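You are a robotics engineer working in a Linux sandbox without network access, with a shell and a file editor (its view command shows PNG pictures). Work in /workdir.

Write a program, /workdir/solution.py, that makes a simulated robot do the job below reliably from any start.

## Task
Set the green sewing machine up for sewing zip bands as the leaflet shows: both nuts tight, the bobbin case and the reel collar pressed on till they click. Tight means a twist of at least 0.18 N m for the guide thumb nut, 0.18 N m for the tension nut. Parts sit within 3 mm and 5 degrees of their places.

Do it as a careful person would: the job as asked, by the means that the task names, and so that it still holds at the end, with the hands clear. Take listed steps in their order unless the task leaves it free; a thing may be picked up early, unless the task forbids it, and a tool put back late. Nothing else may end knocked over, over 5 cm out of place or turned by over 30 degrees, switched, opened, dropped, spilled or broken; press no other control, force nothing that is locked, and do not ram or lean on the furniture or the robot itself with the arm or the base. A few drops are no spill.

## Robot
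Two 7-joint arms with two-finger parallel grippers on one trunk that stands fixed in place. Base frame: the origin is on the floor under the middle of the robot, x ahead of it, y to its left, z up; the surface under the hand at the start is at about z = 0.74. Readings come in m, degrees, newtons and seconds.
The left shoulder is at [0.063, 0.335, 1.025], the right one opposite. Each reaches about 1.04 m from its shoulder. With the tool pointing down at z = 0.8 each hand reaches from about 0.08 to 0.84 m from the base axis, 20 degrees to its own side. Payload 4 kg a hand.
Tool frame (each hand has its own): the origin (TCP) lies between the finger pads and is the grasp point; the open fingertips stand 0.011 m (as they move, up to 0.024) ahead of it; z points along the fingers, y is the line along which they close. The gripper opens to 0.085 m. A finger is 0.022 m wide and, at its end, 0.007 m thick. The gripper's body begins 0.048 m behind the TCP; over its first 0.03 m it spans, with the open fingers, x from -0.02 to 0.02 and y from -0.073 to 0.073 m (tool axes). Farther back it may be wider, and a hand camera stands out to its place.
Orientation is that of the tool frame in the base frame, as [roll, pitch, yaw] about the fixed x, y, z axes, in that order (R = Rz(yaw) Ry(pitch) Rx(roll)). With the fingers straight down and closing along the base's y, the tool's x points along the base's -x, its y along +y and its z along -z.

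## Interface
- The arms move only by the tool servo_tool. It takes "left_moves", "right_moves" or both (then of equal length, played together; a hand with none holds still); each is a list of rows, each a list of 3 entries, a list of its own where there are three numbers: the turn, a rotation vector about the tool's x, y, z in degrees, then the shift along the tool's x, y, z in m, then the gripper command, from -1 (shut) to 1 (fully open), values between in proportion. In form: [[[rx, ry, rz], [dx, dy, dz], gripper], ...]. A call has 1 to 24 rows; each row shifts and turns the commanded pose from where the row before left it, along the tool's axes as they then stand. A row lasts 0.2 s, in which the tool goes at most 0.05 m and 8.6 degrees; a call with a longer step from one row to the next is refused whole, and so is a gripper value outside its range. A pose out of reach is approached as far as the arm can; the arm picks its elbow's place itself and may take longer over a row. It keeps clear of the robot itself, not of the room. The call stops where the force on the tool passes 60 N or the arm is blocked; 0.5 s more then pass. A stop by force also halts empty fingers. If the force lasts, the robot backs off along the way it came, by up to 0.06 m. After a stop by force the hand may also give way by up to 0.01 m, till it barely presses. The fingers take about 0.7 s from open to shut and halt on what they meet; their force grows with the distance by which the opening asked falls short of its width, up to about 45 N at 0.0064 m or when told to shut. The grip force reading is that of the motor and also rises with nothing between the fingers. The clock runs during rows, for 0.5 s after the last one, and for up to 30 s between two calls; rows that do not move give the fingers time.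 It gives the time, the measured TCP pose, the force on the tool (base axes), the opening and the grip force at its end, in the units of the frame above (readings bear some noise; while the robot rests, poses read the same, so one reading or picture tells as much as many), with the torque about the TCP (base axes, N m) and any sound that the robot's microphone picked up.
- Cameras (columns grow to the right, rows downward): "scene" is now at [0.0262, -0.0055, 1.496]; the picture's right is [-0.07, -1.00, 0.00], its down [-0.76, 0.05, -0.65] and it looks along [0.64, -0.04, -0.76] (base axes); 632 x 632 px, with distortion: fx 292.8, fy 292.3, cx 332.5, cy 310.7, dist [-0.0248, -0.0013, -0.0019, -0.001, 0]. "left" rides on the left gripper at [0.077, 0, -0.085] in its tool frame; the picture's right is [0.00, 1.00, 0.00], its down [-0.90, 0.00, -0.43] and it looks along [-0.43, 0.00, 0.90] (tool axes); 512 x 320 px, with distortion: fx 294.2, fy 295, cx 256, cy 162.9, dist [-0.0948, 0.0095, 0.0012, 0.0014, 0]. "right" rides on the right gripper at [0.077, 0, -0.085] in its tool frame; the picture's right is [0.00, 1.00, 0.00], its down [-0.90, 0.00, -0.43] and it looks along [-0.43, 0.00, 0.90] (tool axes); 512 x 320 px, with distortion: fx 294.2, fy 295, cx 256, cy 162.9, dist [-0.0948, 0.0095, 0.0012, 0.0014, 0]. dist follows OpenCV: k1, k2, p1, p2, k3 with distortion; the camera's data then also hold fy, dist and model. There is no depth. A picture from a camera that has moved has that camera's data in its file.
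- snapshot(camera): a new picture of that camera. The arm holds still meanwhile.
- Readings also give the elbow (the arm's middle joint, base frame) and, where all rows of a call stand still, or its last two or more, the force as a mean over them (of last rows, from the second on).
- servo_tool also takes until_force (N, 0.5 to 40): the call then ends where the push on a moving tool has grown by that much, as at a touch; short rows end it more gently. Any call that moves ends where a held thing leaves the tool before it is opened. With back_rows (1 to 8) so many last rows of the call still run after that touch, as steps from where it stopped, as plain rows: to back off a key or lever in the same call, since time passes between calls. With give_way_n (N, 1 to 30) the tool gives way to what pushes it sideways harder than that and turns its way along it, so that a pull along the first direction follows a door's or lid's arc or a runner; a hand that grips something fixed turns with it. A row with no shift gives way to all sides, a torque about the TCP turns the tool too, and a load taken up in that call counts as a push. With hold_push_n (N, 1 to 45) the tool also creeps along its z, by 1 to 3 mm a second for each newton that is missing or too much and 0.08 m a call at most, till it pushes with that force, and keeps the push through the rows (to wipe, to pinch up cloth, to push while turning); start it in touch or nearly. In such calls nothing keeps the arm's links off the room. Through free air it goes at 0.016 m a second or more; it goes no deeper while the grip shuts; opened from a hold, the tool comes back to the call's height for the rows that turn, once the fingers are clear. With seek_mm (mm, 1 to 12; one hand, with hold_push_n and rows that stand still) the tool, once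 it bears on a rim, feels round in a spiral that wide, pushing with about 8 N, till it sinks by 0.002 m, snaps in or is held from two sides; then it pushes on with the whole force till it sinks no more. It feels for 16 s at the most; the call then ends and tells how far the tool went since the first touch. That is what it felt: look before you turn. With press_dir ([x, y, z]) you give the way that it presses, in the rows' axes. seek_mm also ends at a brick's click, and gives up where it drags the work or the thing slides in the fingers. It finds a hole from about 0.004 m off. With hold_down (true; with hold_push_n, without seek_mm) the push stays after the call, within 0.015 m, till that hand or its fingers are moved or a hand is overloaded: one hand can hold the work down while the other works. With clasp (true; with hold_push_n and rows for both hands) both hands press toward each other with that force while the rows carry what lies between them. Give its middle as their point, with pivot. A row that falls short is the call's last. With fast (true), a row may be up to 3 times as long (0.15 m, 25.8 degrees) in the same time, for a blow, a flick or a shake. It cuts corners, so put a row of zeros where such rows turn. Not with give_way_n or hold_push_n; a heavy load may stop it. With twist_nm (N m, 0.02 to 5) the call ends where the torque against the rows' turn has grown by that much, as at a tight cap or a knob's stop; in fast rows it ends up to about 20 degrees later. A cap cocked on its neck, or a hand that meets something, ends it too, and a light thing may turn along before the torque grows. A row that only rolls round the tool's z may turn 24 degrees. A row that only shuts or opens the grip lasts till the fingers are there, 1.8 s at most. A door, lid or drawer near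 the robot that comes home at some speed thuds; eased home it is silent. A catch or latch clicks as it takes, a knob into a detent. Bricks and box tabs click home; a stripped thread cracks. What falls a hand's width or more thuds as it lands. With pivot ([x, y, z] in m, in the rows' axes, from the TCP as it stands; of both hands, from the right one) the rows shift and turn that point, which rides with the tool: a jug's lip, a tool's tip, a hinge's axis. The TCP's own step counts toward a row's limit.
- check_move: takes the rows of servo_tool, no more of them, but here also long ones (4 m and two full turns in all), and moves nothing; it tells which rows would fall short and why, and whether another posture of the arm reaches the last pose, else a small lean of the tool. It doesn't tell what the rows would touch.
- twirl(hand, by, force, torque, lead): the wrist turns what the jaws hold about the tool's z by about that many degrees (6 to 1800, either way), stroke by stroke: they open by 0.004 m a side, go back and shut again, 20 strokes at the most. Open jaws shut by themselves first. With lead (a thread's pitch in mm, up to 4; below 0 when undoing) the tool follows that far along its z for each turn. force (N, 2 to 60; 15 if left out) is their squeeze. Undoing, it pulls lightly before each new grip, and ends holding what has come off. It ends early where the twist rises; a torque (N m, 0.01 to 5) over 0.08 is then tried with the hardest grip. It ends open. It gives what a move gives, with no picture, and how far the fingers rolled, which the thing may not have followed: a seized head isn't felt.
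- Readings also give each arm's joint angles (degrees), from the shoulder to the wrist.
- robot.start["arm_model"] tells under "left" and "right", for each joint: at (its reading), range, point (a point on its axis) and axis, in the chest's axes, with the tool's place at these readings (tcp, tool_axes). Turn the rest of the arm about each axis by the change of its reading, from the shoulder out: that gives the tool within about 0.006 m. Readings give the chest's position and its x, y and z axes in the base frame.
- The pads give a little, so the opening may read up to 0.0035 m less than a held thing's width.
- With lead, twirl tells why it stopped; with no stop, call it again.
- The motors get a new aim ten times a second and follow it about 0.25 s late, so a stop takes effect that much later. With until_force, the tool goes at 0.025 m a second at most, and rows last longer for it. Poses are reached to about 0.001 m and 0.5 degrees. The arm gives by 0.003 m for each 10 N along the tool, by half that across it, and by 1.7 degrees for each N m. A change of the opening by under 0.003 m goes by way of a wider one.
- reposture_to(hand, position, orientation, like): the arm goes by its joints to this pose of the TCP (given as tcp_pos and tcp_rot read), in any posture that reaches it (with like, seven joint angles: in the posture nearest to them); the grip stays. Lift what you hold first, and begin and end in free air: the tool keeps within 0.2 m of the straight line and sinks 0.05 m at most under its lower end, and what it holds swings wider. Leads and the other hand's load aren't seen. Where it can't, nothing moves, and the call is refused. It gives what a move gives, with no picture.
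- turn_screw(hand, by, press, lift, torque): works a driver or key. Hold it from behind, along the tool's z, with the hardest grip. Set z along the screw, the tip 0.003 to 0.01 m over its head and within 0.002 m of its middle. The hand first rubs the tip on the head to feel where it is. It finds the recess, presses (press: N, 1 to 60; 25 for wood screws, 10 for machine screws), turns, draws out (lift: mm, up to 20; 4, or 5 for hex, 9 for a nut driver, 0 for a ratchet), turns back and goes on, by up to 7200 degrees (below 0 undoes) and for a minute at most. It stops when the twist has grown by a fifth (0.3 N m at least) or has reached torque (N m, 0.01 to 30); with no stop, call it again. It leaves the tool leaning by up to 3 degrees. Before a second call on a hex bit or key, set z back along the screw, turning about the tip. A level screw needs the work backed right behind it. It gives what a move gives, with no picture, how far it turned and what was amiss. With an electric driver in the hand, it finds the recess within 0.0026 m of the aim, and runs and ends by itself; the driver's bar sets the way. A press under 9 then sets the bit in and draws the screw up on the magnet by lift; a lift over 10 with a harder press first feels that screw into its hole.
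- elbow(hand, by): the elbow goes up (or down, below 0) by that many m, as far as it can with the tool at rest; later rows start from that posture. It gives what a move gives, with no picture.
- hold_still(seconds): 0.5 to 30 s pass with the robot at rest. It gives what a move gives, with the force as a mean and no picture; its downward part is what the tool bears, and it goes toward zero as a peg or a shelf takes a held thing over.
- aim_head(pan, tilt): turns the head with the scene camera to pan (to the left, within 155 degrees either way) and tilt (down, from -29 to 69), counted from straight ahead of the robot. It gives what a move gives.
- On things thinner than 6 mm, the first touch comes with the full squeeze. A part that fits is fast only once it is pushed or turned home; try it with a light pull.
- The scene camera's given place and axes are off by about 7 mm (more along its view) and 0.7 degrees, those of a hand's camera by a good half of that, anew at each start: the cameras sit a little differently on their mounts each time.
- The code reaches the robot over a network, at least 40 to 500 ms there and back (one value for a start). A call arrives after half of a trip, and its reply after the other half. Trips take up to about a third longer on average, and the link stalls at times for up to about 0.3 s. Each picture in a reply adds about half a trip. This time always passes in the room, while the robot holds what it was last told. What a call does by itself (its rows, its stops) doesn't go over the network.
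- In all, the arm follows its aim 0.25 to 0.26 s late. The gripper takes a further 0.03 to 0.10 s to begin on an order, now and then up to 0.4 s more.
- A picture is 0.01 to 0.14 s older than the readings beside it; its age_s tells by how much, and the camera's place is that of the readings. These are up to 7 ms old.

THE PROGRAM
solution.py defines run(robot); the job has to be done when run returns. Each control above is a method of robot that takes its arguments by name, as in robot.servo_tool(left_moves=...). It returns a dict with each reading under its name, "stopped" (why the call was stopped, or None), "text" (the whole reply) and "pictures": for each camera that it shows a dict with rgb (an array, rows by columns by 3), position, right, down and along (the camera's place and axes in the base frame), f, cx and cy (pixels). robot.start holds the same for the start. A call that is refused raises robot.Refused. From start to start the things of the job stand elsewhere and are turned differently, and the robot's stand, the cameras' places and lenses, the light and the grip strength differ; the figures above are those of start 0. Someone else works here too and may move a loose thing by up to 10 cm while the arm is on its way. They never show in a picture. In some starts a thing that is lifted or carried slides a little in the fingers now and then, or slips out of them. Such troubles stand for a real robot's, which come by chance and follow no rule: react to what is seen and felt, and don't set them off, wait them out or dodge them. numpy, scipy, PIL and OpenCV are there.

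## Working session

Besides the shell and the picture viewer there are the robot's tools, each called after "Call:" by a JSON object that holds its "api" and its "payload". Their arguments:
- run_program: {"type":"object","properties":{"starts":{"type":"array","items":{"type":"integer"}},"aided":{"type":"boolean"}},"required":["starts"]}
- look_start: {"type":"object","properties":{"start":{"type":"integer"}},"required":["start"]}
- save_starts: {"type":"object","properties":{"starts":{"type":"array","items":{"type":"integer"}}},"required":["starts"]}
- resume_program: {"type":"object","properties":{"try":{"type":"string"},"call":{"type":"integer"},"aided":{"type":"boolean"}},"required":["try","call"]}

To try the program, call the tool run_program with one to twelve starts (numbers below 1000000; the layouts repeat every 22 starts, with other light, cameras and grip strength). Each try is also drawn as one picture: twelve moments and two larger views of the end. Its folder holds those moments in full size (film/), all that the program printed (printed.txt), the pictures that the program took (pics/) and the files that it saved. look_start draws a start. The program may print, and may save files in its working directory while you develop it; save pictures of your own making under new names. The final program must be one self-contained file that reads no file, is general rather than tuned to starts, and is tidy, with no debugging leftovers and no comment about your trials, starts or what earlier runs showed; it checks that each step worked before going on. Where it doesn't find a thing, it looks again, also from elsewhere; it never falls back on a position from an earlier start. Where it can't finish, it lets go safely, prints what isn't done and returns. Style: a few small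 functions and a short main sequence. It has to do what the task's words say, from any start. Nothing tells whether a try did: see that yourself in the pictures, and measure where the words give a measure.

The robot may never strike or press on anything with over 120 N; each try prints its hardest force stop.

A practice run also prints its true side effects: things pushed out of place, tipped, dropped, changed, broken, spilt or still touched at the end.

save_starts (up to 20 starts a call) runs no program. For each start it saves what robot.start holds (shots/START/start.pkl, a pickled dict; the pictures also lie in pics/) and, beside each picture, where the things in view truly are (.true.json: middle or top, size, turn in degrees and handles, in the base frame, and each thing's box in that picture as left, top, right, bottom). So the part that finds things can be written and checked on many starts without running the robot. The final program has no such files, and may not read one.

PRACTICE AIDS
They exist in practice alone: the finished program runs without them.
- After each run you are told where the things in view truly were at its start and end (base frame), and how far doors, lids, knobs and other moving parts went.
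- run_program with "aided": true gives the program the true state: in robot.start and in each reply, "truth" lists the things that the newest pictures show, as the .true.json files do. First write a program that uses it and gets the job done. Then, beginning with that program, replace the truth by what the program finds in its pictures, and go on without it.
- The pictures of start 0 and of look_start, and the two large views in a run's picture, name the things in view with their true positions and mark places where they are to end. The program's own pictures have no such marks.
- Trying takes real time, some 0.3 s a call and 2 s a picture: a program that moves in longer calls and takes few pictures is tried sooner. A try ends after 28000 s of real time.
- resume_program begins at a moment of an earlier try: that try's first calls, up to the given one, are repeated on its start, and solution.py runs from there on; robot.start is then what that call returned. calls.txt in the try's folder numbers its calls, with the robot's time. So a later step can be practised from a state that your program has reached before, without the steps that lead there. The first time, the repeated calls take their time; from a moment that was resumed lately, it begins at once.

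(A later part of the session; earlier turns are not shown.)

```bash
cd /workdir && cat src/a_geometry.py src/d_arm.py
```

```text
"""Sets the green sewing machine up for zip bands, in the order of its leaflet.

Lengths are in mm, angles in degrees, poses are 4 x 4 matrices in the base frame.
"""
import functools
import itertools
import re
from dataclasses import dataclass, field, replace

import cv2
import numpy as np
from scipy.optimize import linear_sum_assignment
from scipy.sparse.csgraph import dijkstra
from scipy.spatial.transform import Rotation

TABLE = 740.0
UP = np.array([0.0, 0.0, 1.0])


class Trouble(Exception):
    """A step did not work."""


class Lost(Trouble):
    """The part is not in the fingers."""


class Missing(Trouble):
    """The part cannot be found."""


# ---------------------------------------------------------------- geometry

def turn(vector):
    return Rotation.from_rotvec(np.radians(vector)).as_matrix()


def turn_vector(matrix):
    return np.degrees(Rotation.from_matrix(matrix).as_rotvec())


def pose(position=(0, 0, 0), rotation=(0, 0, 0)):
    """A pose from a position and a rotation vector or matrix."""
    result = np.eye(4)
    result[:3, :3] = rotation if np.ndim(rotation) == 2 else turn(rotation)
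    result[:3, 3] = position
    return result


def apply(frame, points):
    return np.asarray(points) @ frame[:3, :3].T + frame[:3, 3]


def raised(frame, height):
    return pose(UP * height) @ frame


def inverse(frame):
    return np.linalg.inv(frame)


def length(vectors):
    return np.linalg.norm(vectors, axis=-1)


def tilt(frame):
    return np.degrees(np.arccos(np.clip(frame[2, 2], -1, 1)))


def heading(frame):
    return np.degrees(np.arctan2(frame[1, 0], frame[0, 0]))


def ring(radius, z, centre=(0, 0), count=32):
    angle = np.arange(count) * 2 * np.pi / count
    return np.c_[centre[0] + radius * np.cos(angle), centre[1] + radius * np.sin(angle), np.full(count, z)]


def circle(radius, z, centre=(0, 0)):
    """Rows of points and directions along a level circle."""
    out = ring(1, 0, count=int(10 + 1.2 * radius))
    return np.c_[radius * out + [*centre, z], np.cross(UP, out)]


def corners(*ranges):
    return np.array(list(itertools.product(*ranges)), float)


@dataclass
class Solid:
    """A box or, with a radius, a cylinder, which may narrow upward by taper per mm or have a bore."""
    frame: np.ndarray
    half: np.ndarray
    radius: float = 0.0
    taper: float = 0.0
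    bore: float = -np.inf

    def moved(self, frame):
        return replace(self, frame=frame @ self.frame)

    def bounds(self):
        reach = np.abs(self.frame[:3, :3]) @ self.half + abs(self.taper) * self.half[2]
        return self.frame[:3, 3] - reach, self.frame[:3, 3] + reach

    def distance(self, points):
        local = (points - self.frame[:3, 3]) @ self.frame[:3, :3]
        x, y, z = np.moveaxis(np.abs(local) - self.half, -1, 0)
        if self.radius:
            out = np.hypot(local[..., 0], local[..., 1])
            side = np.maximum(out - self.radius + self.taper * local[..., 2], self.bore - out)
        else:
            side = np.hypot(np.maximum(x, 0), np.maximum(y, 0)) + np.minimum(np.maximum(x, y), 0)
        return np.hypot(np.maximum(side, 0), np.maximum(z, 0)) + np.minimum(np.maximum(side, z), 0)

    def edges(self):
        """Rows of points and directions along its edges."""
        if self.radius:
            rows = [circle(self.radius - self.taper * z, z) for z in (-self.half[2], self.half[2])]
        else:
            rows = []
            for axis, half in zip(np.eye(3), self.half):
                count = round(half / 3)
                spans = [np.linspace(-half, half, 2 * count + 1)[1::2] if along else (-other, other)
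                         for along, other in zip(axis, self.half)]
                rows += [np.r_[point, axis] for point in corners(*spans)]
        rows = np.vstack(rows)
        return np.c_[apply(self.frame, rows[:, :3]), rows[:, 3:] @ self.frame[:3, :3].T]

    def hides(self, eye, points):
        back = inverse(self.frame)
        start = apply(back, points)
        way = apply(back, eye) - start + 1e-9
        half = self.half - 0.5
        a, b = (-half - start) / way, (half - start) / way
        enter, leave = np.minimum(a, b).max(-1), np.maximum(a, b).min(-1)
        return (enter < leave) & (leave > 0) & (enter < 1)


def box(xs, ys, zs):
    ranges = np.array([xs, ys, zs], float)
    return Solid(pose(ranges.mean(1)), np.ptp(ranges, axis=1) / 2)


def rod(radius, zs, centre=(0, 0), **more):
    return Solid(pose([*centre, np.mean(zs)]), np.array([radius, radius, np.ptp(zs) / 2]), radius, **more)


# ---------------------------------------------------------------- the machine
# Its frame lies on the table under the middle of the bed: x to the right, y to the back.

BED = 35.7
BAY, PIN, STUD = (-128, 5), (-28, -60), (4, -60)
TOP_POST, CONE_POST, REEL_POST = (5.4, 14.6), (222, 20), (-222, -35)
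BOLTS = corners((-248, 248), (-82, 82))
BODY = [
    box((-260, 260), (-94, 94), (0, 10)),
    box((-180, 180), (-88, -29), (10, BED)), box((-180, 180), (39, 88), (10, BED)),
    box((-180, -162), (-88, 88), (10, BED)), box((-94, 180), (-88, 88), (10, BED)),
    box((-87, -35), (-13, 43), (110, 215)), box((-35, 100), (-8.5, 40), (150, 206)),
    box((85, 152), (-20, 52), (BED, 210)), box((150, 183), (-23, 53), (126, 204)),
]
CONTROLS = [rod(9, (215, 228), (-67, 20)), box((-62, -48), (-36, -13), (172, 190)),
            box((-75, -50), (-5, 30), (BED, 110)), box((108, 136), (-31, -20), (101, 129))]
POSTS = [rod(3, (BED, 47), PIN), rod(3, (BED, 56), STUD), rod(3, (211, 254), TOP_POST),
         rod(5, (16, 88), CONE_POST), rod(5, (14, 60), REEL_POST)] + [rod(6, (10, 14), bolt) for bolt in BOLTS]
SEATS = [rod(11, (206, 211), TOP_POST), rod(10, (10, 16), CONE_POST), rod(32, (10, 14), REEL_POST),
         rod(20.4, (10, 18.5), BAY)]


# ---------------------------------------------------------------- the hand

def fingertip(opening):
    """How far the fingertips stand ahead of the TCP."""
    return np.sqrt(57.5 ** 2 - (opening / 2 - 5.5) ** 2) - 33.2


def linkage(opening):
    """The outer joints (y, z) of a finger's linkage, from the palm outward."""
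    swing = np.arccos((opening / 2 - 5.5) / 57.5) - 0.99
    elbow = np.array([30.6 + 31.7 * np.cos(swing), -83.7 + 31.7 * np.sin(swing)])
    return elbow, np.array([opening / 2 + 25.7, fingertip(opening) - 51])


def hand_spheres(opening):
    """Rows (x, y, z, radius) that cover hand and wrist; the first FINGER_SPHERES are the pads."""
    face, tip = opening / 2, fingertip(opening)
    elbow, knuckle = linkage(opening)
    pads = [(x, face + y, tip - 2.5, 2.5) for x in (-8.5, 0, 8.5) for y in (2.5, 5)]
    pads += [(x, face + 6.5, tip - z, 6.5) for x in (-4.5, 4.5) for z in (11, 20, 29)]
    links = [(x, *(elbow + (knuckle - elbow) * t), 9) for x in (-7, 7) for t in (0, 0.33, 0.67, 1)]
    links += [(x, face + 15, tip - 40, 10) for x in (-8, 8)]
    links += [(x, 14 + face * t, -75 + (tip + 30) * t, 9) for x in (-10, 10) for t in (0.3, 0.7)]
    links += [(0, 40, -80, 16), (0, 12, -100, 30), (50, 30, -151, 20), (66, 25, -151, 17)]
    body = [(-42, 0, -94, 15), (-42, 0, -110, 15), (81, 0, -98, 22), (55, 0, -115, 18), (64, 0, -151, 18)]
    body += [(0, 0, -z, 39) for z in (115, 140, 165, 190, 215)] + [(0, 0, -z, 49) for z in (255, 282, 310)]
    mirror = np.array([1, -1, 1, 1])
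    return np.vstack([pads, pads * mirror, links, links * mirror, body])


FINGER_SPHERES = 24


def finger_outlines(opening):
    """Convex point sets that cover what the hand's camera sees of the fingers."""
    face, tip = opening / 2, fingertip(opening)
    elbow, knuckle = linkage(opening)
    pad = np.vstack([corners((-11, 11), (face, face + 8), (tip, tip - 38)),
                     corners((-11, 11), [face + 14], (tip - 6, tip - 38))])
    links = np.vstack([corners((-19, 19), (face + 1, face + 14), [tip - 37]), corners((-19, 19), [5], [-72]),
                       corners((-15, 15), [face + 16], [tip - 26]),
                       corners((-15, 15), [knuckle[0] + 8], [knuckle[1] + 7]),
                       corners((-15, 15), [elbow[0] + 9], [max(elbow[1], -75)])])
    return [piece * [1, side, 1] for piece in (pad, links) for side in (1, -1)]


# ---------------------------------------------------------------- where an arm can be

DOWN = np.diag([-1.0, 1.0, -1.0])
UPPER_ARM, FOREARM, HAND = 421.0, 314.0, 309.5
WIDE = 85.0
STIFFNESS = np.array([6.0, 6.0, 2.6])       # N per mm


def stack(positions, rotations):
    frames = np.tile(np.eye(4), (len(rotations), 1, 1))
    frames[:, :3, :3], frames[:, :3, 3] = rotations, positions
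    return frames


def downward(yaws, leans):
    """Tool orientations for each pair: at yaw 0 the camera is on the robot's side, and a lean above 0 raises it."""
    return turn(np.outer(yaws, UP)) @ DOWN @ turn(np.outer(leans, [0, 1, 0]))


def frames_of(settings):
    """Tool poses from rows of x, y, z, yaw, and the fingers' lean toward x and y."""
    swing = turn(np.c_[settings[:, 5], -settings[:, 4], np.zeros(len(settings))])
    return stack(settings[:, :3], swing @ turn(np.outer(settings[:, 3], UP)) @ DOWN)


def nearest(spheres, solids):
    """The gap between each sphere (x, y, z, radius in the last axis) and the table or the nearest solid, up to 25."""
    points, radii = spheres[..., :3].reshape(-1, 3), spheres[..., 3].ravel()
    low, high = (points.T - radii - 25).copy(), (points.T + radii + 25).copy()
    lowest, highest = low.min(1, initial=np.inf), high.max(1, initial=-np.inf)
    gaps = np.minimum(points[:, 2] - TABLE - radii, 25.0)
    for solid in solids:
        start, end = solid.bounds
        if np.all((start < highest) & (end > lowest)):
            near = np.flatnonzero((low[2] < end[2]) & (low[1] < end[1]) & (high[1] > start[1])
                                  & (low[0] < end[0]) & (high[0] > start[0]))
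            if len(near):
                gaps[near] = np.minimum(gaps[near], solid.distance(points[near]) - radii[near])
    return gaps.reshape(spheres.shape[:-1])


def carried(frames, spheres):
    points = spheres[:, :3] @ frames[:, :3, :3].transpose(0, 2, 1) + frames[:, None, :3, 3]
    return np.concatenate([points, np.broadcast_to(spheres[:, 3:], points.shape[:2] + (1,))], axis=-1)


class Reach:
    """An arm's geometry, with its elbow up."""

    def __init__(self, shoulder):
        self.shoulder = shoulder
        self.trail = np.zeros((0, 6))       # the settings of its latest routes

    def joints(self, frames):
        """Elbow, wrist, the camera's turn away from the elbow, and the room left to the nearest joint limit."""
        x, z = frames[:, :3, 0], frames[:, :3, 2]
        wrist = frames[:, :3, 3] - HAND * z
        span = length(wrist - self.shoulder)
        out = (wrist - self.shoulder) / span[:, None]
        along = (UPPER_ARM ** 2 - FOREARM ** 2 + span ** 2) / (2 * span)
        rise = UP - out * out[:, 2:]
        rise *= (np.sqrt(np.maximum(UPPER_ARM ** 2 - along ** 2, 0)) / length(rise))[:, None]
        elbow = self.shoulder + out * along[:, None] + rise
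        back = (elbow - wrist) / length(elbow - wrist)[:, None]
        bend = np.degrees(np.arccos(np.clip(-(back * z).sum(1), -1, 1)))
        roll = np.degrees(np.arctan2((np.cross(x, back) * z).sum(1), (back * x).sum(1))) % 360
        ease = np.min([722 - span, span - 285, bend - 18, 108 - bend, roll - 22, 338 - roll], axis=0)
        return elbow, wrist, roll, ease

    def room(self, frames, opening, solids, load=None):
        """For each tool pose, the gap to the surroundings and the room to the joint limits.
        The pads may come 3 mm closer than the rest; load holds spheres that ride with the tool."""
        elbow, wrist, _, ease = self.joints(frames)
        spheres = carried(frames, np.vstack([hand_spheres(opening)] + ([] if load is None else [load])))
        low_elbow = elbow - UP * 0.3 * np.maximum(elbow[:, 2:] - wrist[:, 2:], 0)
        forearm = [np.c_[wrist + (low_elbow - wrist) * share, np.full(len(frames), 50)] for share in (0.15, 0.3, 0.5, 0.7)]
        gaps = nearest(np.concatenate([spheres, np.stack(forearm, axis=1)], axis=1), solids)
        gaps[:, :FINGER_SPHERES] += 3
        return gaps.min(1), ease

    def setting(self, frame):
        """The row for frames_of, with the yaw counted so that going from row to row avoids the wrist's stop."""
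        z = frame[:3, 2]
        lean = z[:2] / max(length(z[:2]), 1e-9) * np.degrees(np.arctan2(length(z[:2]), -z[2]))
        x = turn([lean[1], -lean[0], 0]).T @ frame[:3, 0]
        _, wrist, roll, _ = self.joints(frame[None])
        about = np.degrees(np.arctan2(*(wrist[0] - self.shoulder)[1::-1])) + roll[0]
        return np.r_[frame[:3, 3], about + (np.degrees(np.arctan2(-x[1], -x[0])) - about + 180) % 360 - 180, lean]

    def waypoints(self, start, goal):
        """Settings that a route may go through: over either end, drawn in or not, and between them."""
        rows = []
        for end, other in ((start, goal), (goal, start)):
            out = (end[:2] - self.shoulder[:2]) / length(end[:2] - self.shoulder[:2])
            for lift, pull in itertools.product((0, 30, 70, 120, 190, 260, 330), (0, 50, 120)):
                place = end[:3] + np.r_[-out * pull, lift]
                rows += [np.r_[place, end[3:]], np.r_[place, other[3], end[4:]], np.r_[place, end[3], out * 15]]
            rows += [np.r_[end[:3] - back * frames_of(end[None])[0, :3, 2], end[3:]] for back in (50, 110)]
        middle = (start + goal) / 2
        for x, y, z in itertools.product((400, middle[0], 760), (start[1], middle[1], goal[1]), (870, 960, 1060)):
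            rows.append(np.r_[x, y, z, middle[3], np.interp(x, (400, 760), (0, 25)), 0])
        return np.array(rows)

    def route(self, start, goal, opening, solids, load, margin, scatter):
        """The settings of a short way between two tool poses that keeps the margin, or None.
        So many waypoints as scatter says are added by chance."""
        start, goal = self.setting(start), self.setting(goal)
        nodes = np.vstack([start, goal, self.waypoints(start, goal), self.trail])
        chance = np.random.default_rng(len(self.trail))
        nodes = np.vstack([nodes, chance.choice(nodes, scatter) + chance.normal(0, [30, 30, 30, 25, 12, 12], (scatter, 6))])
        gaps, ease = self.room(frames_of(nodes), opening, solids, load)
        keep = (np.arange(len(nodes)) < 2) | ((gaps > margin) & (ease > 0))
        nodes, gaps, ease = nodes[keep], np.minimum(gaps[keep] - 1, margin), np.minimum(ease[keep] - 3, 0)

        def free(a, b):
            share = np.linspace(0, 1, int(3 + 4 * rows_between(nodes[a], nodes[b])))
            way = share * 45 * rows_between(nodes[a], nodes[b])
            found = self.room(frames_of(nodes[a] + np.outer(share, nodes[b] - nodes[a])), opening, solids, load)
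            needed = np.minimum(np.minimum(gaps[a] + 0.1 * way, gaps[b] + 0.1 * way[::-1]), margin)
            return np.all(found[0] > needed) and np.all(found[1] > min(ease[a], ease[b]))

        change = nodes[:, None] - nodes
        cost = rows_between(0, change) + length(change[..., :3]) / 90 + 4
        known = set()
        for _ in range(1500):
            distance, before = dijkstra(cost, indices=0, return_predecessors=True)
            if np.isinf(distance[1]):
                return None
            path = [1]
            while path[0] != 0:
                path.insert(0, before[path[0]])
            for leg in sorted(zip(path, path[1:]), key=lambda pair: min(pair)):
                if leg not in known and not free(*leg):
                    cost[leg] = np.inf
                    break
                known.add(leg)
            else:
                return nodes[path]
        return None


def rows_between(a, b):
    """How many rows of 45 mm and 8 degrees it takes from one setting to another."""
    change = b - a
    return np.maximum(length(change[..., :3]) / 45, (abs(change[..., 3]) + length(change[..., 4:])) / 8)


# ---------------------------------------------------------------- moving an arm

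class Arm(Reach):
    """One arm: its readings, the pose that it was last sent to (aim), and its moves."""

    def __init__(self, robot, side, clicks):
        self.robot, self.side, self.sign, self.clicks = robot, side, 1 if side == "left" else -1, clicks
        start = robot.start
        super().__init__(1000 * np.array(start["chest position"]) + [60, 335 * self.sign, 0])
        self.take(start)
        self.aim, self.asked, self.moves = self.tool, WIDE, 1
        self.cramped = False        # whether its posture has kept it from getting somewhere
        picture = start["pictures"][side]
        left, _, right = np.linalg.svd(np.array([picture["right"], picture["down"], picture["along"]]).T)
        self.camera = Camera(inverse(self.tool) @ pose(1000 * np.array(picture["position"]), left @ right))
        self.home = stack([400, 560 * self.sign, 1060], downward([180], [0]))[0]

    def listen(self, reply):
        self.clicks += re.findall("snap|pop", str(reply.get("heard")))
        return reply

    def take(self, reply):
        def reading(name):
            return np.array(reply.get(f"{self.side}_mean {name}", reply[f"{self.side}_{name}"]))
        self.tool = pose(1000 * reading("tcp_pos"), Rotation.from_euler("xyz", reading("tcp_rot"), True).as_matrix())
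        self.force, self.torque = reading("force"), reading("ft_torque")
        self.opening, self.elbow = 1000 * reading("opening"), 1000 * reading("elbow")
        self.swivel = abs(reading("joint angles")[2])
        return self.listen(reply)

    def play(self, frames, **options):
        """Sends the tool through these poses; tells whether one of the options has ended that early."""
        for first in range(0, len(frames), 24):
            rows = []
            for frame in frames[first:first + 24]:
                step = inverse(self.aim) @ frame
                spin, shift = turn_vector(step[:3, :3]).round(1), step[:3, 3].round(1)
                rows.append([spin.tolist(), (shift / 1000).round(4).tolist(), self.asked / 42.5 - 1])
                self.aim = self.aim @ pose(shift, spin)
            reply = self.take(self.robot.servo_tool(**{f"{self.side}_moves": rows}, **options))
            stopped = reply["stopped"] or next((key for key in reply if "out of reach" in key), None)
            if stopped:
                self.aim = self.tool
                if "left the tool" in stopped:
                    raise Lost("it slipped out of the fingers")
                if not reply["stopped"]:
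                    self.cramped = True
                    self.lift_elbow()
                if not reply["stopped"] or ("seek_mm" not in options and "asked" not in stopped):
                    raise Trouble(f"the {self.side} arm was stopped: {stopped}")
                return True
        return False

    def glide(self, goal, speed=1.0):
        """Goes straight to a pose or setting through free air, gently at both ends."""
        start = self.setting(self.aim)
        goal = self.setting(goal) if goal.ndim == 2 else goal
        steps = np.r_[0.4, np.ones(int(rows_between(start, goal) / speed)), 0.7, 0.4, 0.15, 0.05, 0]
        self.play(frames_of(start + np.outer(np.cumsum(steps) / steps.sum(), goal - start)))
        self.trim()

    def trim(self):
        """Learns from where the unloaded tool has ended up how far its aim is off."""
        error = inverse(self.aim) @ self.tool
        if length(self.force) < 3:
            self.moves = self.moves + 1 if length(error[:3, 3]) < 4 else 1
            gain = max(1 / self.moves, 0.25)
            self.aim = self.aim @ pose(gain * error[:3, 3], gain * turn_vector(error[:3, :3]))

    def lower(self, depth, force):
        """Goes straight down by depth (up, below 0), or till the push has grown by force; tells whether it touched."""
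        top = self.aim
        touched = self.play([raised(top, -z) for z in np.linspace(0, depth, int(abs(depth) / 4) + 2)[1:]], until_force=force)
        if touched:
            self.aim = raised(top, self.tool[2, 3] - top[2, 3])
        return touched

    def press(self):
        """Pushes down with about 12 N from a touch, and eases off without ever pulling."""
        self.play([raised(self.aim, -z) for z in (1.5, 3, 4.5, 4.5, 4.5, 3, 2, 1)])

    def seek(self):
        """Feels round for the hole or post under the held part and pushes it on, then takes the load off."""
        if not self.play([self.aim] * 3, seek_mm=4, hold_push_n=8, press_dir=(-self.aim[2, :3]).tolist()):
            self.aim = pose(-self.force / STIFFNESS) @ self.tool
            self.play([self.tool] * 3)
        self.moves = 0

    def set_opening(self, width):
        width = float(np.clip(width, 0, WIDE))
        if abs(width - self.asked) > 0.5:
            self.asked = width
            self.play([self.aim] * 2)

    def follow(self, route):
        self.trail = np.vstack([self.trail, route])[-12:]
        for setting in route[1:]:
            self.glide(setting)
        if length(self.elbow - self.joints(self.tool[None])[0][0]) > 60:
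            self.lift_elbow()

    def lift_elbow(self):
        self.take(self.robot.elbow(hand=self.side, by=0.2))
        self.aim = self.tool

    def unfold(self):
        """Goes from high over the table to its home pose, in a posture with the elbow up."""
        angles = Rotation.from_matrix(self.home[:3, :3]).as_euler("xyz", degrees=True)
        try:
            self.take(self.robot.reposture_to(hand=self.side, position=(self.home[:3, 3] / 1000).tolist(),
                                              orientation=angles.tolist(), like=[-34, 14, 0, 88, 0, 78, 34]))
        except self.robot.Refused:
            self.glide(self.home)
        self.aim, self.moves, self.cramped = self.tool, 1, False

    def shoot(self):
        self.take(self.robot.hold_still(seconds=0.5))
        picture = self.listen(self.robot.snapshot(camera=self.side))["pictures"][self.side]
        return Shot(picture, self.camera, self.tool, self.opening)
```

```bash
cd /workdir && cat src/e_bench.py src/f_stock.py src/h_main.py
```

```text
# ---------------------------------------------------------------- the bench

# For the left hand: where its camera stands, and the tool's yaw and lean. The right hand's are mirrored.
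SURVEY = [((400, 440, 1160), 180, 15), ((500, 480, 1170), 180, 22), ((600, 440, 1170), 180, 25),
          ((690, 480, 1170), 180, 28), ((770, 420, 1160), 180, 30), ((770, 110, 1150), 180, 25),
          ((600, 130, 1150), 180, 25), ((560, 230, 1140), 270, 0), ((420, 120, 1140), 180, 15),
          ((560, -60, 1150), 90, 0)]

CLUTTER = box((200, 1100), (-900, 900), (TABLE, TABLE + 22))     # blocks and trays may lie anywhere
OTHER_WORK = [box((side * 740, side * 1400), (-500, 500), (0, 150)) for side in (1, -1)]    # in the machine's frame


def backdrop(shots, machine):
    """Solids for the leaflets and the wall, which rise behind the machine and lean away from it."""
    xs, ys = np.arange(700, 1100, 5.0), np.arange(-560, 760, 5.0)
    grid = np.stack(np.meshgrid(xs, ys, [TABLE]), -1)[:, :, 0]
    seen = np.array([shot.sees(grid, [solid.moved(machine) for solid in BODY]) for shot in shots])
    wood = np.array([read(shot.colours["wood"], shot.project(grid)) > 0.5 for shot in shots]) & seen
    covered = ((wood.sum(0) <= 0.25 * seen.sum(0)) & (seen.any(0) | (xs > 850))).astype(np.uint8)
    covered = cv2.morphologyEx(covered, cv2.MORPH_CLOSE, np.ones((3, 3), np.uint8))
    covered = cv2.morphologyEx(covered, cv2.MORPH_OPEN, np.ones((23, 23), np.uint8))
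    solids = [box((1010, 1100), (-900, 900), (TABLE, 1600))]
    for first in range(0, len(ys), 12):
        rows, columns = np.nonzero(covered[first:first + 12])
        if len(columns) and xs[columns.min()] < 930:
            span = ys[first + rows[columns < columns.min() + 12]]
            foot = pose([xs[columns.min()] - 4, 0, TABLE], [0, 36, 0])
            solids.append(box((0, 120), (span.min() - 10, span.max() + 10), (0, 335)).moved(foot))
    return solids


class Bench:
    """Both arms and all that is known of the work on the table."""

    def __init__(self, robot):
        self.clicks = []        # the snaps and pops heard since work on the present part began
        self.arms = [Arm(robot, side, self.clicks) for side in ("left", "right")]
        self.parts = make_parts()
        self.machine, self.body, self.fixed = None, [], []
        self.busy = None        # the arm that is away from its home pose
        self.held = None        # the move whose part is in its fingers

    def solids(self, *without):
        """Everything that a hand has to keep clear of, but for the given parts."""
        loose = [part for part in self.parts if part.pose is not None and part not in without]
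        return self.fixed + [solid for part in loose for solid in part.at(part.pose)]

    def seat_of(self, part):
        return self.machine @ pose([*part.seat.centre, part.seat.height])

    def snapped_in(self, part):
        """Whether the part has clicked if it has to, and nothing has popped out since."""
        return self.clicks[-1] == "snap" if self.clicks else not part.seat.clicks

    def way(self, arm, start, goal, opening, move):
        """A free route between two tool poses, with the part of a move in the hand if there is one; or None."""
        part = move and move.part
        load = move and carried(inverse(move.grasp)[None], part.spheres)[0]
        for margin, scatter in ((16, 0), (11, 0), (7, 200)):
            route = arm.route(start, goal, opening, self.solids(part) + [CLUTTER], load, margin, scatter)
            if route is not None:
                return route
        return None

    def go(self, arm, goal):
        route = self.way(arm, arm.aim, goal, arm.opening, self.held)
        if route is None:
            raise Trouble(f"the {arm.side} arm has no free way")
        arm.follow(route)

    def travel(self, arm, goal):
        """Takes the arm and what it holds to a pose, once its posture is good and the other arm is out of the way."""
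        if self.busy is not arm or arm.cramped or (arm.swivel > 45 and not self.held):
            self.park()
        self.busy = arm
        self.go(arm, goal)

    def park(self):
        """Takes the busy arm home; there it leaves any awkward posture that it has drifted into."""
        arm = self.busy
        if arm:
            if not (arm.cramped and arm.tool[2, 3] > 1030):
                self.go(arm, arm.home)
            if arm.cramped or arm.swivel > 12:
                arm.unfold()
        self.busy = None

    def survey(self):
        """Looks over the whole table from high above with both hands' cameras."""
        self.park()
        shots = []
        for arm in self.arms:
            for eye, yaw, lean in SURVEY:
                axes = downward([yaw * arm.sign], [lean])[0]
                self.travel(arm, pose(np.multiply(eye, [1, arm.sign, 1]) - axes @ arm.camera.mount[:3, 3], axes))
                arm.set_opening(WIDE)
                shots.append(arm.shoot())
            learn_wood(shots[-len(SURVEY):])
        return shots

    def find_machine(self, shots):
        self.machine = fit_machine(shots, rough_machine(shots))
        self.body = [solid.moved(self.machine) for solid in BODY]
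        self.fixed = self.body + [solid.moved(self.machine) for solid in CONTROLS + POSTS + SEATS + OTHER_WORK]
        self.fixed += backdrop(shots, self.machine)

    def viewpoint(self, arm, point, slant, distance=180, avoid=()):
        """A free pose from which the hand's camera sees a point, about slant degrees from straight above
        and not from where the shots in avoid were taken; with its cost."""
        yaws, leans, ranges, aside = corners(range(0, 360, 20), (-15, -5, 7, 20, 33, 48),
                                             distance + np.array([0, 50, 110]), (-0.4, 0, 0.4)).T
        axes = downward(yaws, leans)
        sight = aside[:, None] * (axes @ arm.camera.mount[:3, 0]) + axes @ arm.camera.mount[:3, :3] @ [0, -0.1, 1]
        sight /= length(sight)[:, None]
        eyes = point - sight * ranges[:, None]
        frames = stack(eyes - axes @ arm.camera.mount[:3, 3], axes)
        gaps, ease = arm.room(frames, WIDE, self.solids() + [CLUTTER])
        rays = point + UP * 8 + (eyes - point)[:, None] * np.linspace(0.2, 1, 17)[:, None]
        blocked = nearest(np.concatenate([rays, np.zeros(rays.shape[:2] + (1,))], axis=-1), self.body).min(1) < 14
        roll = arm.joints(frames)[2] - arm.joints(arm.aim[None])[2]
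        cost = abs(np.degrees(np.arccos(-sight[:, 2])) - slant) / 6 + (ranges - distance) / 25
        cost += abs(roll) / 60 + 3 * abs(aside) + 12 * blocked
        for shot in avoid:
            cost += 10 * ramp(length(sight - (point - shot.eye) / length(point - shot.eye)), 0.5, 0.1)
        cost[(gaps < 20) | (ease < 4)] = np.inf
        return frames[cost.argmin()], cost.min()

    def look_at(self, arm, point, slant, **options):
        """Takes a close picture of a point, with this arm unless the other gets a much better view."""
        views = [(self.viewpoint(other, point, slant, **options), other) for other in self.arms]
        (frame, cost), arm = min(views, key=lambda view: view[0][1] + 5 * (view[1] is not arm))
        if np.isinf(cost):
            raise Trouble("no camera gets a view of it")
        self.travel(arm, frame)
        arm.set_opening(WIDE)
        return arm.shoot()


# ---------------------------------------------------------------- knowing where the parts are

def allot(bench, parts, shots, places):
    """Searches the survey for these parts and shares the places found among them, since some look alike."""
    found = [(one, row) for row, part in enumerate(parts) for one in sightings(
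        part, shots, bench.machine, bench.solids(), places * (2 if part.size < 20 else 1), 3 if part.round else 8)]
    spots, table = [], {}
    for one, row in sorted(found, key=lambda pair: -pair[0].sure):
        part = parts[row]
        middle = part.middle(one.pose)[:2]
        same = [length(middle - spot) < 0.7 * (part.radius + radius) for spot, radius in spots]
        if not any(same):
            spots.append((middle, part.radius))
        table.setdefault((row, (same + [True]).index(True)), one)
    worth = np.zeros((len(parts), len(spots)))
    for index, one in table.items():
        worth[index] = max(one.sure - 0.3, 0)
    for row, part in enumerate(parts):
        part.leads = [one.pose for index, one in table.items() if index[0] == row and one.sure > 0.12][:6]
    for row, column in zip(*linear_sum_assignment(worth, maximize=True)):
        if worth[row, column] > 0.12:
            parts[row].pose = table[row, column].pose


def take_stock(bench, shots):
    """Looks for every part whose place is not known: in the survey, then closely wherever it might be."""
    for places in (4, 12):
        allot(bench, [part for part in bench.parts if part.pose is None], shots, places)
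    for part in sorted(bench.parts, key=lambda part: -part.size):
        if part.pose is None:
            nooks = [bench.machine @ pose([*BAY, 18.5]), bench.seat_of(part)]
            any(inspect(bench, part, lead) for lead in part.leads[:2] + nooks + part.leads[2:])


def close_views(bench, part, point, earlier):
    """Two close pictures of a point, from other sides than the earlier ones; none if no camera gets there."""
    arm, distance = bench.arms[int(point[1] < bench.machine[1, 3])], 240 if part.radius > 20 else 180
    try:
        first = bench.look_at(arm, point, 33 if earlier else 0, distance=distance, avoid=earlier)
        return [first, bench.look_at(bench.busy, point, 33, distance=distance, avoid=earlier + [first])]
    except Trouble:
        log('NO VIEW')
        return []


def best_sighting(bench, part, guess, shots):
    """Where close views show the part best, preferably near the guess; and whether that is near and sure enough."""
    if on_seat(bench, part, guess):
        found = [rate(part, guess, shots, bench.body, True)]
    else:
        found = [best_lie(part, [guess], shots, bench.machine)]
    found += sightings(part, shots, bench.machine, bench.solids(part), 3, 20 if part.round else 14)
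    for one, other in itertools.product(found, bench.parts):
        if other.name == part.name and other.pose is not None:      # the other disc
            one.sure *= length(part.middle(one.pose) - part.middle(other.pose)) > 5
    enough = 0.26 if len(shots) > 2 else 0.36
    sure = [one for one in found if one.sure > enough and length(part.middle(one.pose) - part.middle(guess)) < 25]
    return (max(sure, key=lambda one: one.evidence), True) if sure else (max(found, key=lambda one: one.sure), False)


def inspect(bench, part, guess):
    """Takes close views of where the part may be, more of them in doubt, and follows what they show.
    Sets its pose and gives the views, if it is there or nearby."""
    part.pose, shots = None, []
    for _ in range(4):
        point = part.middle(guess)
        taken = any(solid.distance(point) < 0 for solid in bench.solids()[len(bench.fixed):])
        views = [] if taken and not on_seat(bench, part, guess) else close_views(bench, part, point, shots)
        if not views:
            break
        shots += views
        best, sure = best_sighting(bench, part, guess, shots)
        if sure:
            part.pose = settled(bench, part, best.pose)
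            return shots
        if length(part.middle(best.pose) - point) > 25 and best.sure > 0.2:
            guess, shots = best.pose, []
        elif best.sure < 0.2 or len(shots) > 2:
            break
    return None


def on_seat(bench, part, frame):
    offset = frame[:3, 3] - bench.seat_of(part)[:3, 3]
    return length(offset[:2]) < 4 and -4 < offset[2] < part.seat.rise and tilt(frame) < 10


def settled(bench, part, frame):
    """Makes a pose that is nearly level, and nearly at a height where things rest, exactly so."""
    if part.reversible and frame[2, 2] < 0:
        frame = frame @ part.flip
    if tilt(frame) < np.clip(170 / part.size, 3, 7):
        under = apply(frame, part.rims[:, :3] * [0.9, 0.9, 0])
        floors = [TABLE + part.seat.height] if on_seat(bench, part, frame) else np.unique(ground(under, bench.machine))
        level = min(np.maximum.outer(floors, TABLE + np.array(LIFTS)).ravel(), key=lambda z: abs(z - frame[2, 3]))
        if abs(level - frame[2, 3]) < 2.8:
            return pose([*frame[:2, 3], level], [0, 0, heading(frame)])
    return frame


def locate(bench, part):
    """Gives close views of the part; where it is not where it was, the whole table is searched again."""
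    for _ in range(3):
        for guess in [part.pose] if part.pose is not None else part.leads[:2]:
            shots = inspect(bench, part, guess)
            if shots:
                return shots
        take_stock(bench, bench.survey())
    raise Missing(f"the {part.name} is nowhere to be seen")


# ---------------------------------------------------------------- the job

def empty_hand(bench):
    """After a step that failed: sets down what the hand still holds, or notes where to look for what it has lost."""
    move = bench.held
    if not move:
        return
    part = move.part
    try:
        check_grip(move)
        lift(bench, move)
        lie = pose(rotation=move.target.pose[:3, :3])
        for spot in free_spots(bench, part)[:30:10]:
            rests = np.array([pose(spot - UP * part.lowest(lie), [0, 0, yaw]) @ lie for yaw in range(0, 360, 15)])
            target = best_stand(move.arm, part, rests, move.grasp, move.width, bench.solids(part), LIFT, (10, 5))
            if target:
                return set_down(bench, replace(move, target=target))
        set_down(bench, replace(move, target=move.source))
    except Lost:
        below, seat = in_hand(move)[:3, 3], bench.seat_of(part)
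        let_go(bench, move)
        part.pose, part.leads = None, [pose([*below[:2], ground(below[None], bench.machine)[0]])]
        if length(below[:2] - seat[:2, 3]) < 8:
            part.leads.insert(0, raised(seat, part.seat.thread))


def neighbours(bench, part, frame, reach):
    """The loose parts that lie within reach of where this one would be at that pose, the nearest first."""
    loose = [other for other in bench.parts if other is not part and not other.done and other.pose is not None]
    gaps = {other: min(solid.distance(apply(other.pose, other.rims[:, :3])).min() for solid in part.at(frame))
            for other in loose}
    return sorted((other for other in loose if gaps[other] < reach), key=gaps.get)


def next_move(bench, part):
    """Fitting the part if that can be done; else setting it, or a part that is in the way, down elsewhere."""
    seat = bench.seat_of(part)
    crowd = neighbours(bench, part, seat, 22)
    if not crowd:
        locate(bench, part)
        move = plan_unhooking(bench, part)
        if move:
            return unhook, move
        move = plan_fitting(bench, part)
        if move:
            return fit, move
        crowd = [part] + neighbours(bench, part, part.pose, 90) + neighbours(bench, part, seat, 90)
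        crowd.sort(key=lambda other: 0 if other is part and tilt(part.pose) > 3 else other.shifts)
    for other in crowd:
        if other is not part:
            locate(bench, other)
        move = plan_aside(bench, other)
        if move:
            return set_down, move
    raise Trouble("neither hand can get a grip on it")


def install(bench, part):
    """Brings one part onto its seat, starting over wherever a step fails."""
    reason = "it cannot be held as needed"
    bench.clicks.clear()
    for _ in range(16):
        try:
            empty_hand(bench)
            step, move = next_move(bench, part)
            log_move(step, move)
            grip(bench, move)
            step(bench, move)
        except Missing:
            raise
        except Trouble as trouble:
            log('TROUBLE', part.name, trouble)
            print(f"{part.name}: {trouble}")
            reason = trouble
        if part.done:
            return
    raise Trouble(f"the {part.name} could not be fitted: {reason}")


def stand_clear(bench, failures):
    """Leaves the hands empty and away from the work, as far as that can be done."""
    for step in (empty_hand, Bench.park):
        try:
            step(bench)
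        except failures as trouble:
            print(f"The hands may not be clear: {trouble}.")


def run(robot):
    bench, failures = Bench(robot), (Trouble, robot.Refused)
    try:
        for arm in bench.arms:
            arm.unfold()
        shots = bench.survey()
        bench.find_machine(shots)
        take_stock(bench, shots)
        log_stock(bench, shots)
        for part in bench.parts:
            install(bench, part)
        print("All parts are in place.")
    except failures as trouble:
        print(f"Stopped: {trouble}. Not done:", ", ".join(part.name for part in bench.parts if not part.done))
    stand_clear(bench, failures)
```

```bash
cd /workdir && cat src/g_handling.py
```

```text
# ---------------------------------------------------------------- planning how to move a part

STEEP = (-45, 45, -55, 55)                  # leans with which a part can be turned by a right angle
ASTRIDE = (-90, 90, -70, 70, -110, 110)     # leans with which a lying part can be carried as it lies
LIFT = 45.0


@dataclass
class Stand:
    """A pose of a part at which a hand can grip it or let it go."""
    pose: np.ndarray
    opening: float
    rise: float             # how far the hand goes straight down to it and up from it
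    cost: float
    stroke: float = 0.0     # how far the hand can turn a nut from there


@dataclass
class Move:
    arm: Arm
    part: Part
    width: float
    grasp: np.ndarray       # the tool's pose in the part's frame
    source: Stand
    target: Stand


def best_stand(arm, part, poses, grasp, width, solids, rise, spares, turning=False):
    """The pose of the part at which the hand has the most room to come straight down on it, or None."""
    tools = poses @ grasp
    cost = np.degrees(np.arcsin(np.minimum(abs(tools[:, 2, 1]), 1))) / 3
    for tool in part.failed:
        cost += 15 * ((abs(tools[:, :3, 1] @ tool[:3, 1]) > 0.8) & (length(tools[:, :3, 3] - tool[:3, 3]) < 25))
    able = (abs(tools[:, 2, 1]) < 0.3) & (tools[:, 2, 2] < -0.5) & (arm.joints(tools)[3] > 3)
    able[able] = arm.room(tools[able], width, solids)[0] > 3.3
    heights = np.r_[0, np.linspace(8, rise, int(rise / 12) + 2)]
    swept = (pose() + heights[:, None, None] * (pose(UP) - pose()))[:, None] @ tools[able]
    stands = []
    for spare in spares if able.any() else ():
        gaps, ease = (a.reshape(len(heights), -1) for a in arm.room(swept.reshape(-1, 4, 4), width + spare, solids))
        costs = np.full(len(poses), np.inf)
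        costs[able] = np.where((gaps.min(0) > 3.3) & (ease.min(0) > 3), 0, np.inf)
        costs[able] += 12 * ramp(gaps[1:].min(0), 14, 3) ** 2 + 8 * ramp(ease.min(0), 22, 0) ** 2
        costs += cost + (spares[0] - spare) / 2
        strokes = np.zeros(len(poses))
        if turning:
            roomy = able.copy()
            roomy[able] = (gaps[:2].min(0) > 4.8) & (ease[0] > 6)
            strokes = 10.0 * np.cumprod([np.roll(roomy, step) for step in range(len(poses))], axis=0)[1:].sum(0)
            costs += np.where(strokes >= 30, 900 / (strokes + 1), np.inf)
        best = costs.argmin()
        stands.append(Stand(poses[best], width + spare, rise, costs[best], strokes[best]))
    return min((stand for stand in stands if stand.cost < np.inf), key=lambda stand: stand.cost, default=None)


def possible_moves(bench, part, grasps, targets, rise, turning=False):
    """The moves of the part to one of the target poses with one of the grasps, the easiest first.
    Without targets, it is gripped and let go where it is."""
    seated, solids, moves = on_seat(bench, part, part.pose), bench.solids(part), []
    sources, lift = part.twins(raised(part.pose, part.seat.play * seated)), max(LIFT, part.seat.approach * seated)
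    for arm, (width, grasp) in itertools.product(bench.arms, grasps):
        if targets is None:
            source = target = best_stand(arm, part, sources[:36], grasp, width, solids, rise, (10, 5), turning)
        else:
            source = best_stand(arm, part, sources, grasp, width, solids, lift, (16, 9))
            target = source and best_stand(arm, part, targets, grasp, width, solids, rise, (10, 5), turning)
        if target:
            lean = np.degrees(np.arccos(min(abs(grasp[2, 2]), 1)))
            cost = source.cost + target.cost + lean / 6 + 2 * (arm is not bench.busy) + 3 * (width < part.radius)
            moves.append((cost, Move(arm, part, width, grasp, source, target)))
    return [move for _, move in sorted(moves, key=lambda pair: pair[0])]


def first_with_a_way(bench, moves):
    for move in moves[:4]:
        start, goal = (raised(stand.pose, stand.rise) @ move.grasp for stand in (move.source, move.target))
        if bench.way(move.arm, start, goal, move.width, move) is not None:
            return move
    return None


def plan_fitting(bench, part):
    """A move that takes the part straight to its seat, if it stands level and there is one."""
    if tilt(part.pose) > 3:
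        return None
    grasps = [(hold.width, hold.grasp(lean)) for hold in part.holds if hold.true for lean in hold.leans]
    targets = None if on_seat(bench, part, part.pose) else part.twins(raised(bench.seat_of(part), part.seat.play))[:36]
    return first_with_a_way(bench, possible_moves(bench, part, grasps, targets, part.seat.approach, part.seat.thread > 0))


def free_spots(bench, part):
    """Places on the bare table in front of the machine, the freest first."""
    spots = corners(range(340, 461, 20), range(-160, 161, 20), [TABLE])
    room = np.min([solid.distance(spots + UP * 6) for solid in bench.solids(part)], axis=0)
    room = np.minimum(room, part.size / 2 + 60) - 0.08 * length(spots - [410, 0, TABLE])
    return spots[np.argsort(-room)]


def plan_aside(bench, part):
    """A move that sets the part down in a free place: upright if that can be done, else on its side."""
    slant, hold = float(tilt(part.pose)), part.holds[0]
    upright = [(hold.width, hold.grasp(lean)) for hold in part.holds for lean in STEEP + hold.leans * (slant < 55)]
    lying = [(hold.width, hold.grasp(lean)) for lean in ASTRIDE * part.round]
    if slant > 125:
        lying += [(hold.width, part.flip @ replace(hold, low=2).grasp(lean)) for lean in STEEP]
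    for grasps, rests in (upright, [pose()]), (lying, [pose(UP * part.radius, [0, side, 0]) for side in (90, -90)]):
        for spot in free_spots(bench, part)[:30:10]:
            targets = np.array([pose(spot, [0, 0, yaw]) @ rest for yaw in range(0, 360, 15) for rest in rests])
            move = first_with_a_way(bench, possible_moves(bench, part, grasps, targets, LIFT))
            if move:
                return move
    return None


def plan_unhooking(bench, part):
    """If the part is wedged under the shoulder of the cone's post, a move that pushes it out sideways."""
    shoulder = apply(inverse(part.pose) @ bench.machine, [*CONE_POST, 11.5])
    if part.round or min(solid.distance(shoulder) for solid in part.solids) > 8.5:
        return None
    shifts = sorted(shoulder[1] + (part.radius + 14) * np.array([1, -1]), key=abs)
    slid = part.pose @ np.array([pose([0, shift, 0]) for shift in shifts])
    free = nearest(carried(raised(slid, 3), part.spheres), bench.body).min(1) > 0
    grasps = [(hold.width, hold.grasp(lean)) for hold in part.holds if hold.yaw % 180 == 0 for lean in range(-30, 31, 3)]
    return next(iter(possible_moves(bench, part, grasps, slid[free][:1], LIFT)), None)


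# ---------------------------------------------------------------- handling a part

TWISTS = (0.28, 0.2)        # N m: what a nut is tightened to, and the least that will do where the fingers slip
SHOVE = 28.0                # N: the steady push on a part that is wedged


def in_hand(move):
    """The part's pose as the hand holds it."""
    return move.arm.tool @ inverse(move.grasp)


def check_grip(move):
    if not -4.5 < move.arm.opening - move.width < 2.5:
        log('opening', move.arm.opening, 'force', move.arm.force)
        raise Lost("the fingers have no proper hold of it")


def rise_clear(move):
    """Goes straight up till the hand is clear of the stand that it is at, if any; tells whether it got there."""
    for stand in (move.source, move.target):
        offset = in_hand(move)[:3, 3] - stand.pose[:3, 3]
        if length(offset[:2]) < 12 and offset[2] < stand.rise - 4:
            return not move.arm.lower(offset[2] - stand.rise, 15)
    return True


def come_down(arm, height):
    """Lowers the open fingers to a height; tells whether they got there, or nearly, before a second touch."""
    touches = 0
    for _ in range(4):
        excess = arm.tool[2, 3] - height
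        if excess > 0.7:
            touches += arm.lower(excess, 3)
            if touches: log('in the way at', arm.tool[2, 3] - height, arm.force, arm.torque * 10)
        elif excess < -0.7:
            arm.play([raised(arm.aim, -excess)] * 2)
        if touches > 1:
            return arm.tool[2, 3] - height < 1.5
    return True


def grip(bench, move):
    """Comes over the part, makes sure that it is still there, comes down and shuts the fingers on it."""
    arm, part, frame, height = move.arm, move.part, move.source.pose, move.source.rise
    part.failed.append(frame @ move.grasp)
    arm.set_opening(move.source.opening)
    bench.travel(arm, raised(frame, height) @ move.grasp)
    seen, support, _ = fit_part(part, frame, [arm.shoot()], bench.body, [2, 2, 1e-3, 1e-3, 1e-3, 2], (4, 3, 2))
    log('hover', part.name, 'support %.2f' % support, seen[:3, 3] - frame[:3, 3])
    if support < 0.3 - 0.04 * len(part.failed) or length(seen[:3, 3] - frame[:3, 3]) > 3:
        raise Trouble("it is no longer where it was seen")
    goal = pose((seen[:3, 3] - frame[:3, 3]) / 2) @ frame @ move.grasp
    arm.glide(raised(goal, height))
    if not come_down(arm, goal[2, 3]):
        arm.glide(raised(goal, height), 0.3)
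        raise Trouble("something is in the way of the fingers")
    bench.held = move
    arm.set_opening(move.width - 8)
    off = inverse(goal) @ arm.tool
    log('gripped', 'off', arm.tool[:3, 3] - goal[:3, 3], 'opening %.1f' % (arm.opening - move.width), arm.force)
    move.grasp = move.grasp @ pose(off[:3, 3] * [1, 0, 1], turn_vector(off[:3, :3]) * [0, 1, 0])
    check_grip(move)
    part.failed.pop()


def lift(bench, move):
    if not rise_clear(move):
        let_go(bench, move)
        raise Trouble("it is caught on something")
    check_grip(move)


def carry(bench, move):
    """Lifts the part and brings it over its target."""
    lift(bench, move)
    over = raised(move.target.pose, move.target.rise) @ move.grasp
    bench.travel(move.arm, over)
    move.arm.glide(over)
    check_grip(move)


def let_go(bench, move):
    """Opens the fingers and draws them straight up."""
    move.part.pose, bench.held = in_hand(move), None
    move.arm.set_opening(move.target.opening)
    rise_clear(move)


def set_down(bench, move):
    carry(bench, move)
    if not move.arm.lower(move.target.rise + 12, 2.5):
        raise Trouble("it does not come down on the table")
    let_go(bench, move)
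    move.part.shifts += 1


def unhook(bench, move):
    """Pushes a wedged part steadily sideways and sets it down elsewhere. If that takes long, it is let go,
    since it turns in the fingers meanwhile."""
    arm, start, lead = move.arm, move.arm.aim, 0.0
    way = move.target.pose[:3, 3] - move.source.pose[:3, 3]
    along = way / length(way)
    for _ in range(30):
        gone = (arm.tool - start)[:3, 3] @ along
        log('slid %.1f lead %.1f' % (gone, lead), arm.force, arm.opening)
        if gone > length(way) - 2:
            arm.play([pose(way) @ start] * 4)
            return empty_hand(bench)
        lead = np.clip(lead + (SHOVE + arm.force @ along) / 4, 0, 30)
        arm.play([pose(along * (gone + lead)) @ start] * 24)
    arm.play([pose(along * gone) @ start] * 4)
    let_go(bench, move)


def shortfall(move):
    """How far the held part still is above its seat or, a nut, above the thread."""
    return in_hand(move)[2, 3] - TABLE - move.part.seat.height - move.part.seat.thread


def dab_round(move):
    """Feels round for the post with light dabs, till the part sinks onto it."""
    arm, start = move.arm, move.arm.aim
    for offset in np.vstack([ring(1.2, 2.5, count=5), ring(2.4, 2.5, count=9)]):
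        arm.play([raised(arm.aim, 2.5)] + [pose(offset) @ start] * 2)
        log('dab', offset, 'short %.1f' % shortfall(move))
        if not arm.lower(8, 3):
            return
    raise Trouble("it does not find its post")


def sink(move):
    """Lowers the part gently, and then more firmly; tells whether it has come down to its seat."""
    seat = move.part.seat
    for force in seat.pushes:
        if shortfall(move) < seat.slack:
            break
        if not move.arm.lower(shortfall(move) + 7, force):
            raise Trouble("it meets nothing on its seat")
        log('lowered', force, 'short %.1f' % shortfall(move), move.arm.force, move.arm.clicks)
        if shortfall(move) > seat.tender:
            dab_round(move)
    return shortfall(move) < seat.slack


def push_home(bench, move):
    """Brings the part down onto its seat, feeling round where it meets a rim, and presses on it till what has to
    click has snapped in."""
    arm, part = move.arm, move.part
    for _ in range(4):
        if sink(move):
            if part.seat.clicks or not bench.snapped_in(part):
                arm.press()
                log('pressed', 'short %.1f' % shortfall(move), arm.force, arm.clicks)
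            if bench.snapped_in(part):
                return check_grip(move)
        arm.seek()
        log('sought', 'short %.1f' % shortfall(move), in_hand(move)[:2, 3] - move.target.pose[:2, 3], arm.reply['stopped'], arm.clicks)
        if length(in_hand(move)[:2, 3] - move.target.pose[:2, 3]) > 6:
            break
    raise Trouble("it does not go onto its seat")


def tighten(move):
    """Screws the nut down stroke by stroke till it bears the twist."""
    arm, seat, axis, stroke = move.arm, move.part.seat, move.target.pose[:3, 3], move.target.stroke
    above = axis[2] - TABLE - seat.height
    turns = np.clip(above, 0, seat.thread) if move.source is move.target else seat.thread
    start, turned, twists = raised(move.target.pose, turns - above) @ move.grasp, 0.0, []

    def tight():
        return sum(twists[-4:]) / 4 >= max(TWISTS[0] - 0.001 * len(twists), TWISTS[1])

    def swung(angle, total):
        return pose(axis - UP * min(total / 360, turns), [0, 0, -angle]) @ pose(-axis) @ start

    def swing(first, last, **options):
        angles = np.linspace(first, last, int(abs(last - first) / 8) + 2)[1:]
        return arm.play([swung(angle, turned + angle * (last > first)) for angle in angles], **options)

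    def go_back(angle):
        arm.set_opening(move.target.opening)
        swing(angle, 0)
        arm.trim()
        swing(0, 0)

    def nip_up(angle):
        """Turns on in small steps with the hardest grip; gives the angle reached."""
        arm.set_opening(move.width - 12)
        last = min(stroke, angle + 50)
        while angle < last and not tight():
            swing(angle, angle + 2.5)
            angle += 2.5
            twists.append((arm.torque + np.cross(arm.tool[:3, 3] - axis, arm.force) / 1000)[2])
        log('twists', np.round(np.multiply(twists[-20:], 100)).astype(int), len(twists), 'at %.0f' % (turned + angle), arm.clicks)
        return angle

    go_back(0)
    while not tight():
        if turned > 360 * (seat.thread + 3):
            raise Trouble("it does not get tight")
        arm.set_opening(move.width - (4 if turned + stroke < 360 * (turns - 0.4) else 12))
        check_grip(move)
        angle = stroke
        if sum(twists[-4:]) / 4 > 0.1:
            angle = nip_up(0)
        elif swing(0, stroke, twist_nm=0.1):
            angle = nip_up((heading(start @ inverse(arm.tool)) + 20) % 360 - 20)
        turned += angle
        go_back(angle)
    if turned < 360 * (turns - 2.5):
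        raise Trouble("it binds before it is screwed down")
    print(f"{move.part.name}: bears a twist of {sum(twists[-4:]) / 4:.2f} N m")


def check_seated(bench, move):
    """Looks whether the part has stayed on its seat; in doubt, from two more sides."""
    part, seat = move.part, bench.seat_of(move.part)
    shot = move.arm.shoot()
    seen, support, _ = fit_part(part, seat, [shot], bench.body, [1, 1, 2, 2, 2, 2])
    log('seated', part.name, 'support %.2f' % support, seen[:3, 3] - seat[:3, 3], 'tilt %.1f' % tilt(seen), move.arm.clicks, 'true', true_offset(shot, part, seat, pose()))
    if support < 0.3 or length(seen[:3, 3] - seat[:3, 3]) > 2.8 or tilt(seen) > 5:
        if not inspect(bench, part, seat) or length(part.pose[:3, 3] - seat[:3, 3]) > 3 or tilt(part.pose) > 5:
            raise Trouble("it has not stayed on its seat")
    if not bench.snapped_in(part):
        raise Trouble("it has popped out again")
    part.pose, part.done = seat, True


def fit(bench, move):
    """Carries the part to its seat, makes it fast there and lets it go."""
    if move.source is not move.target:
        carry(bench, move)
    push_home(bench, move)
    try:
        if move.part.seat.thread:
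            tighten(move)
    finally:
        let_go(bench, move)
    check_seated(bench, move)
```

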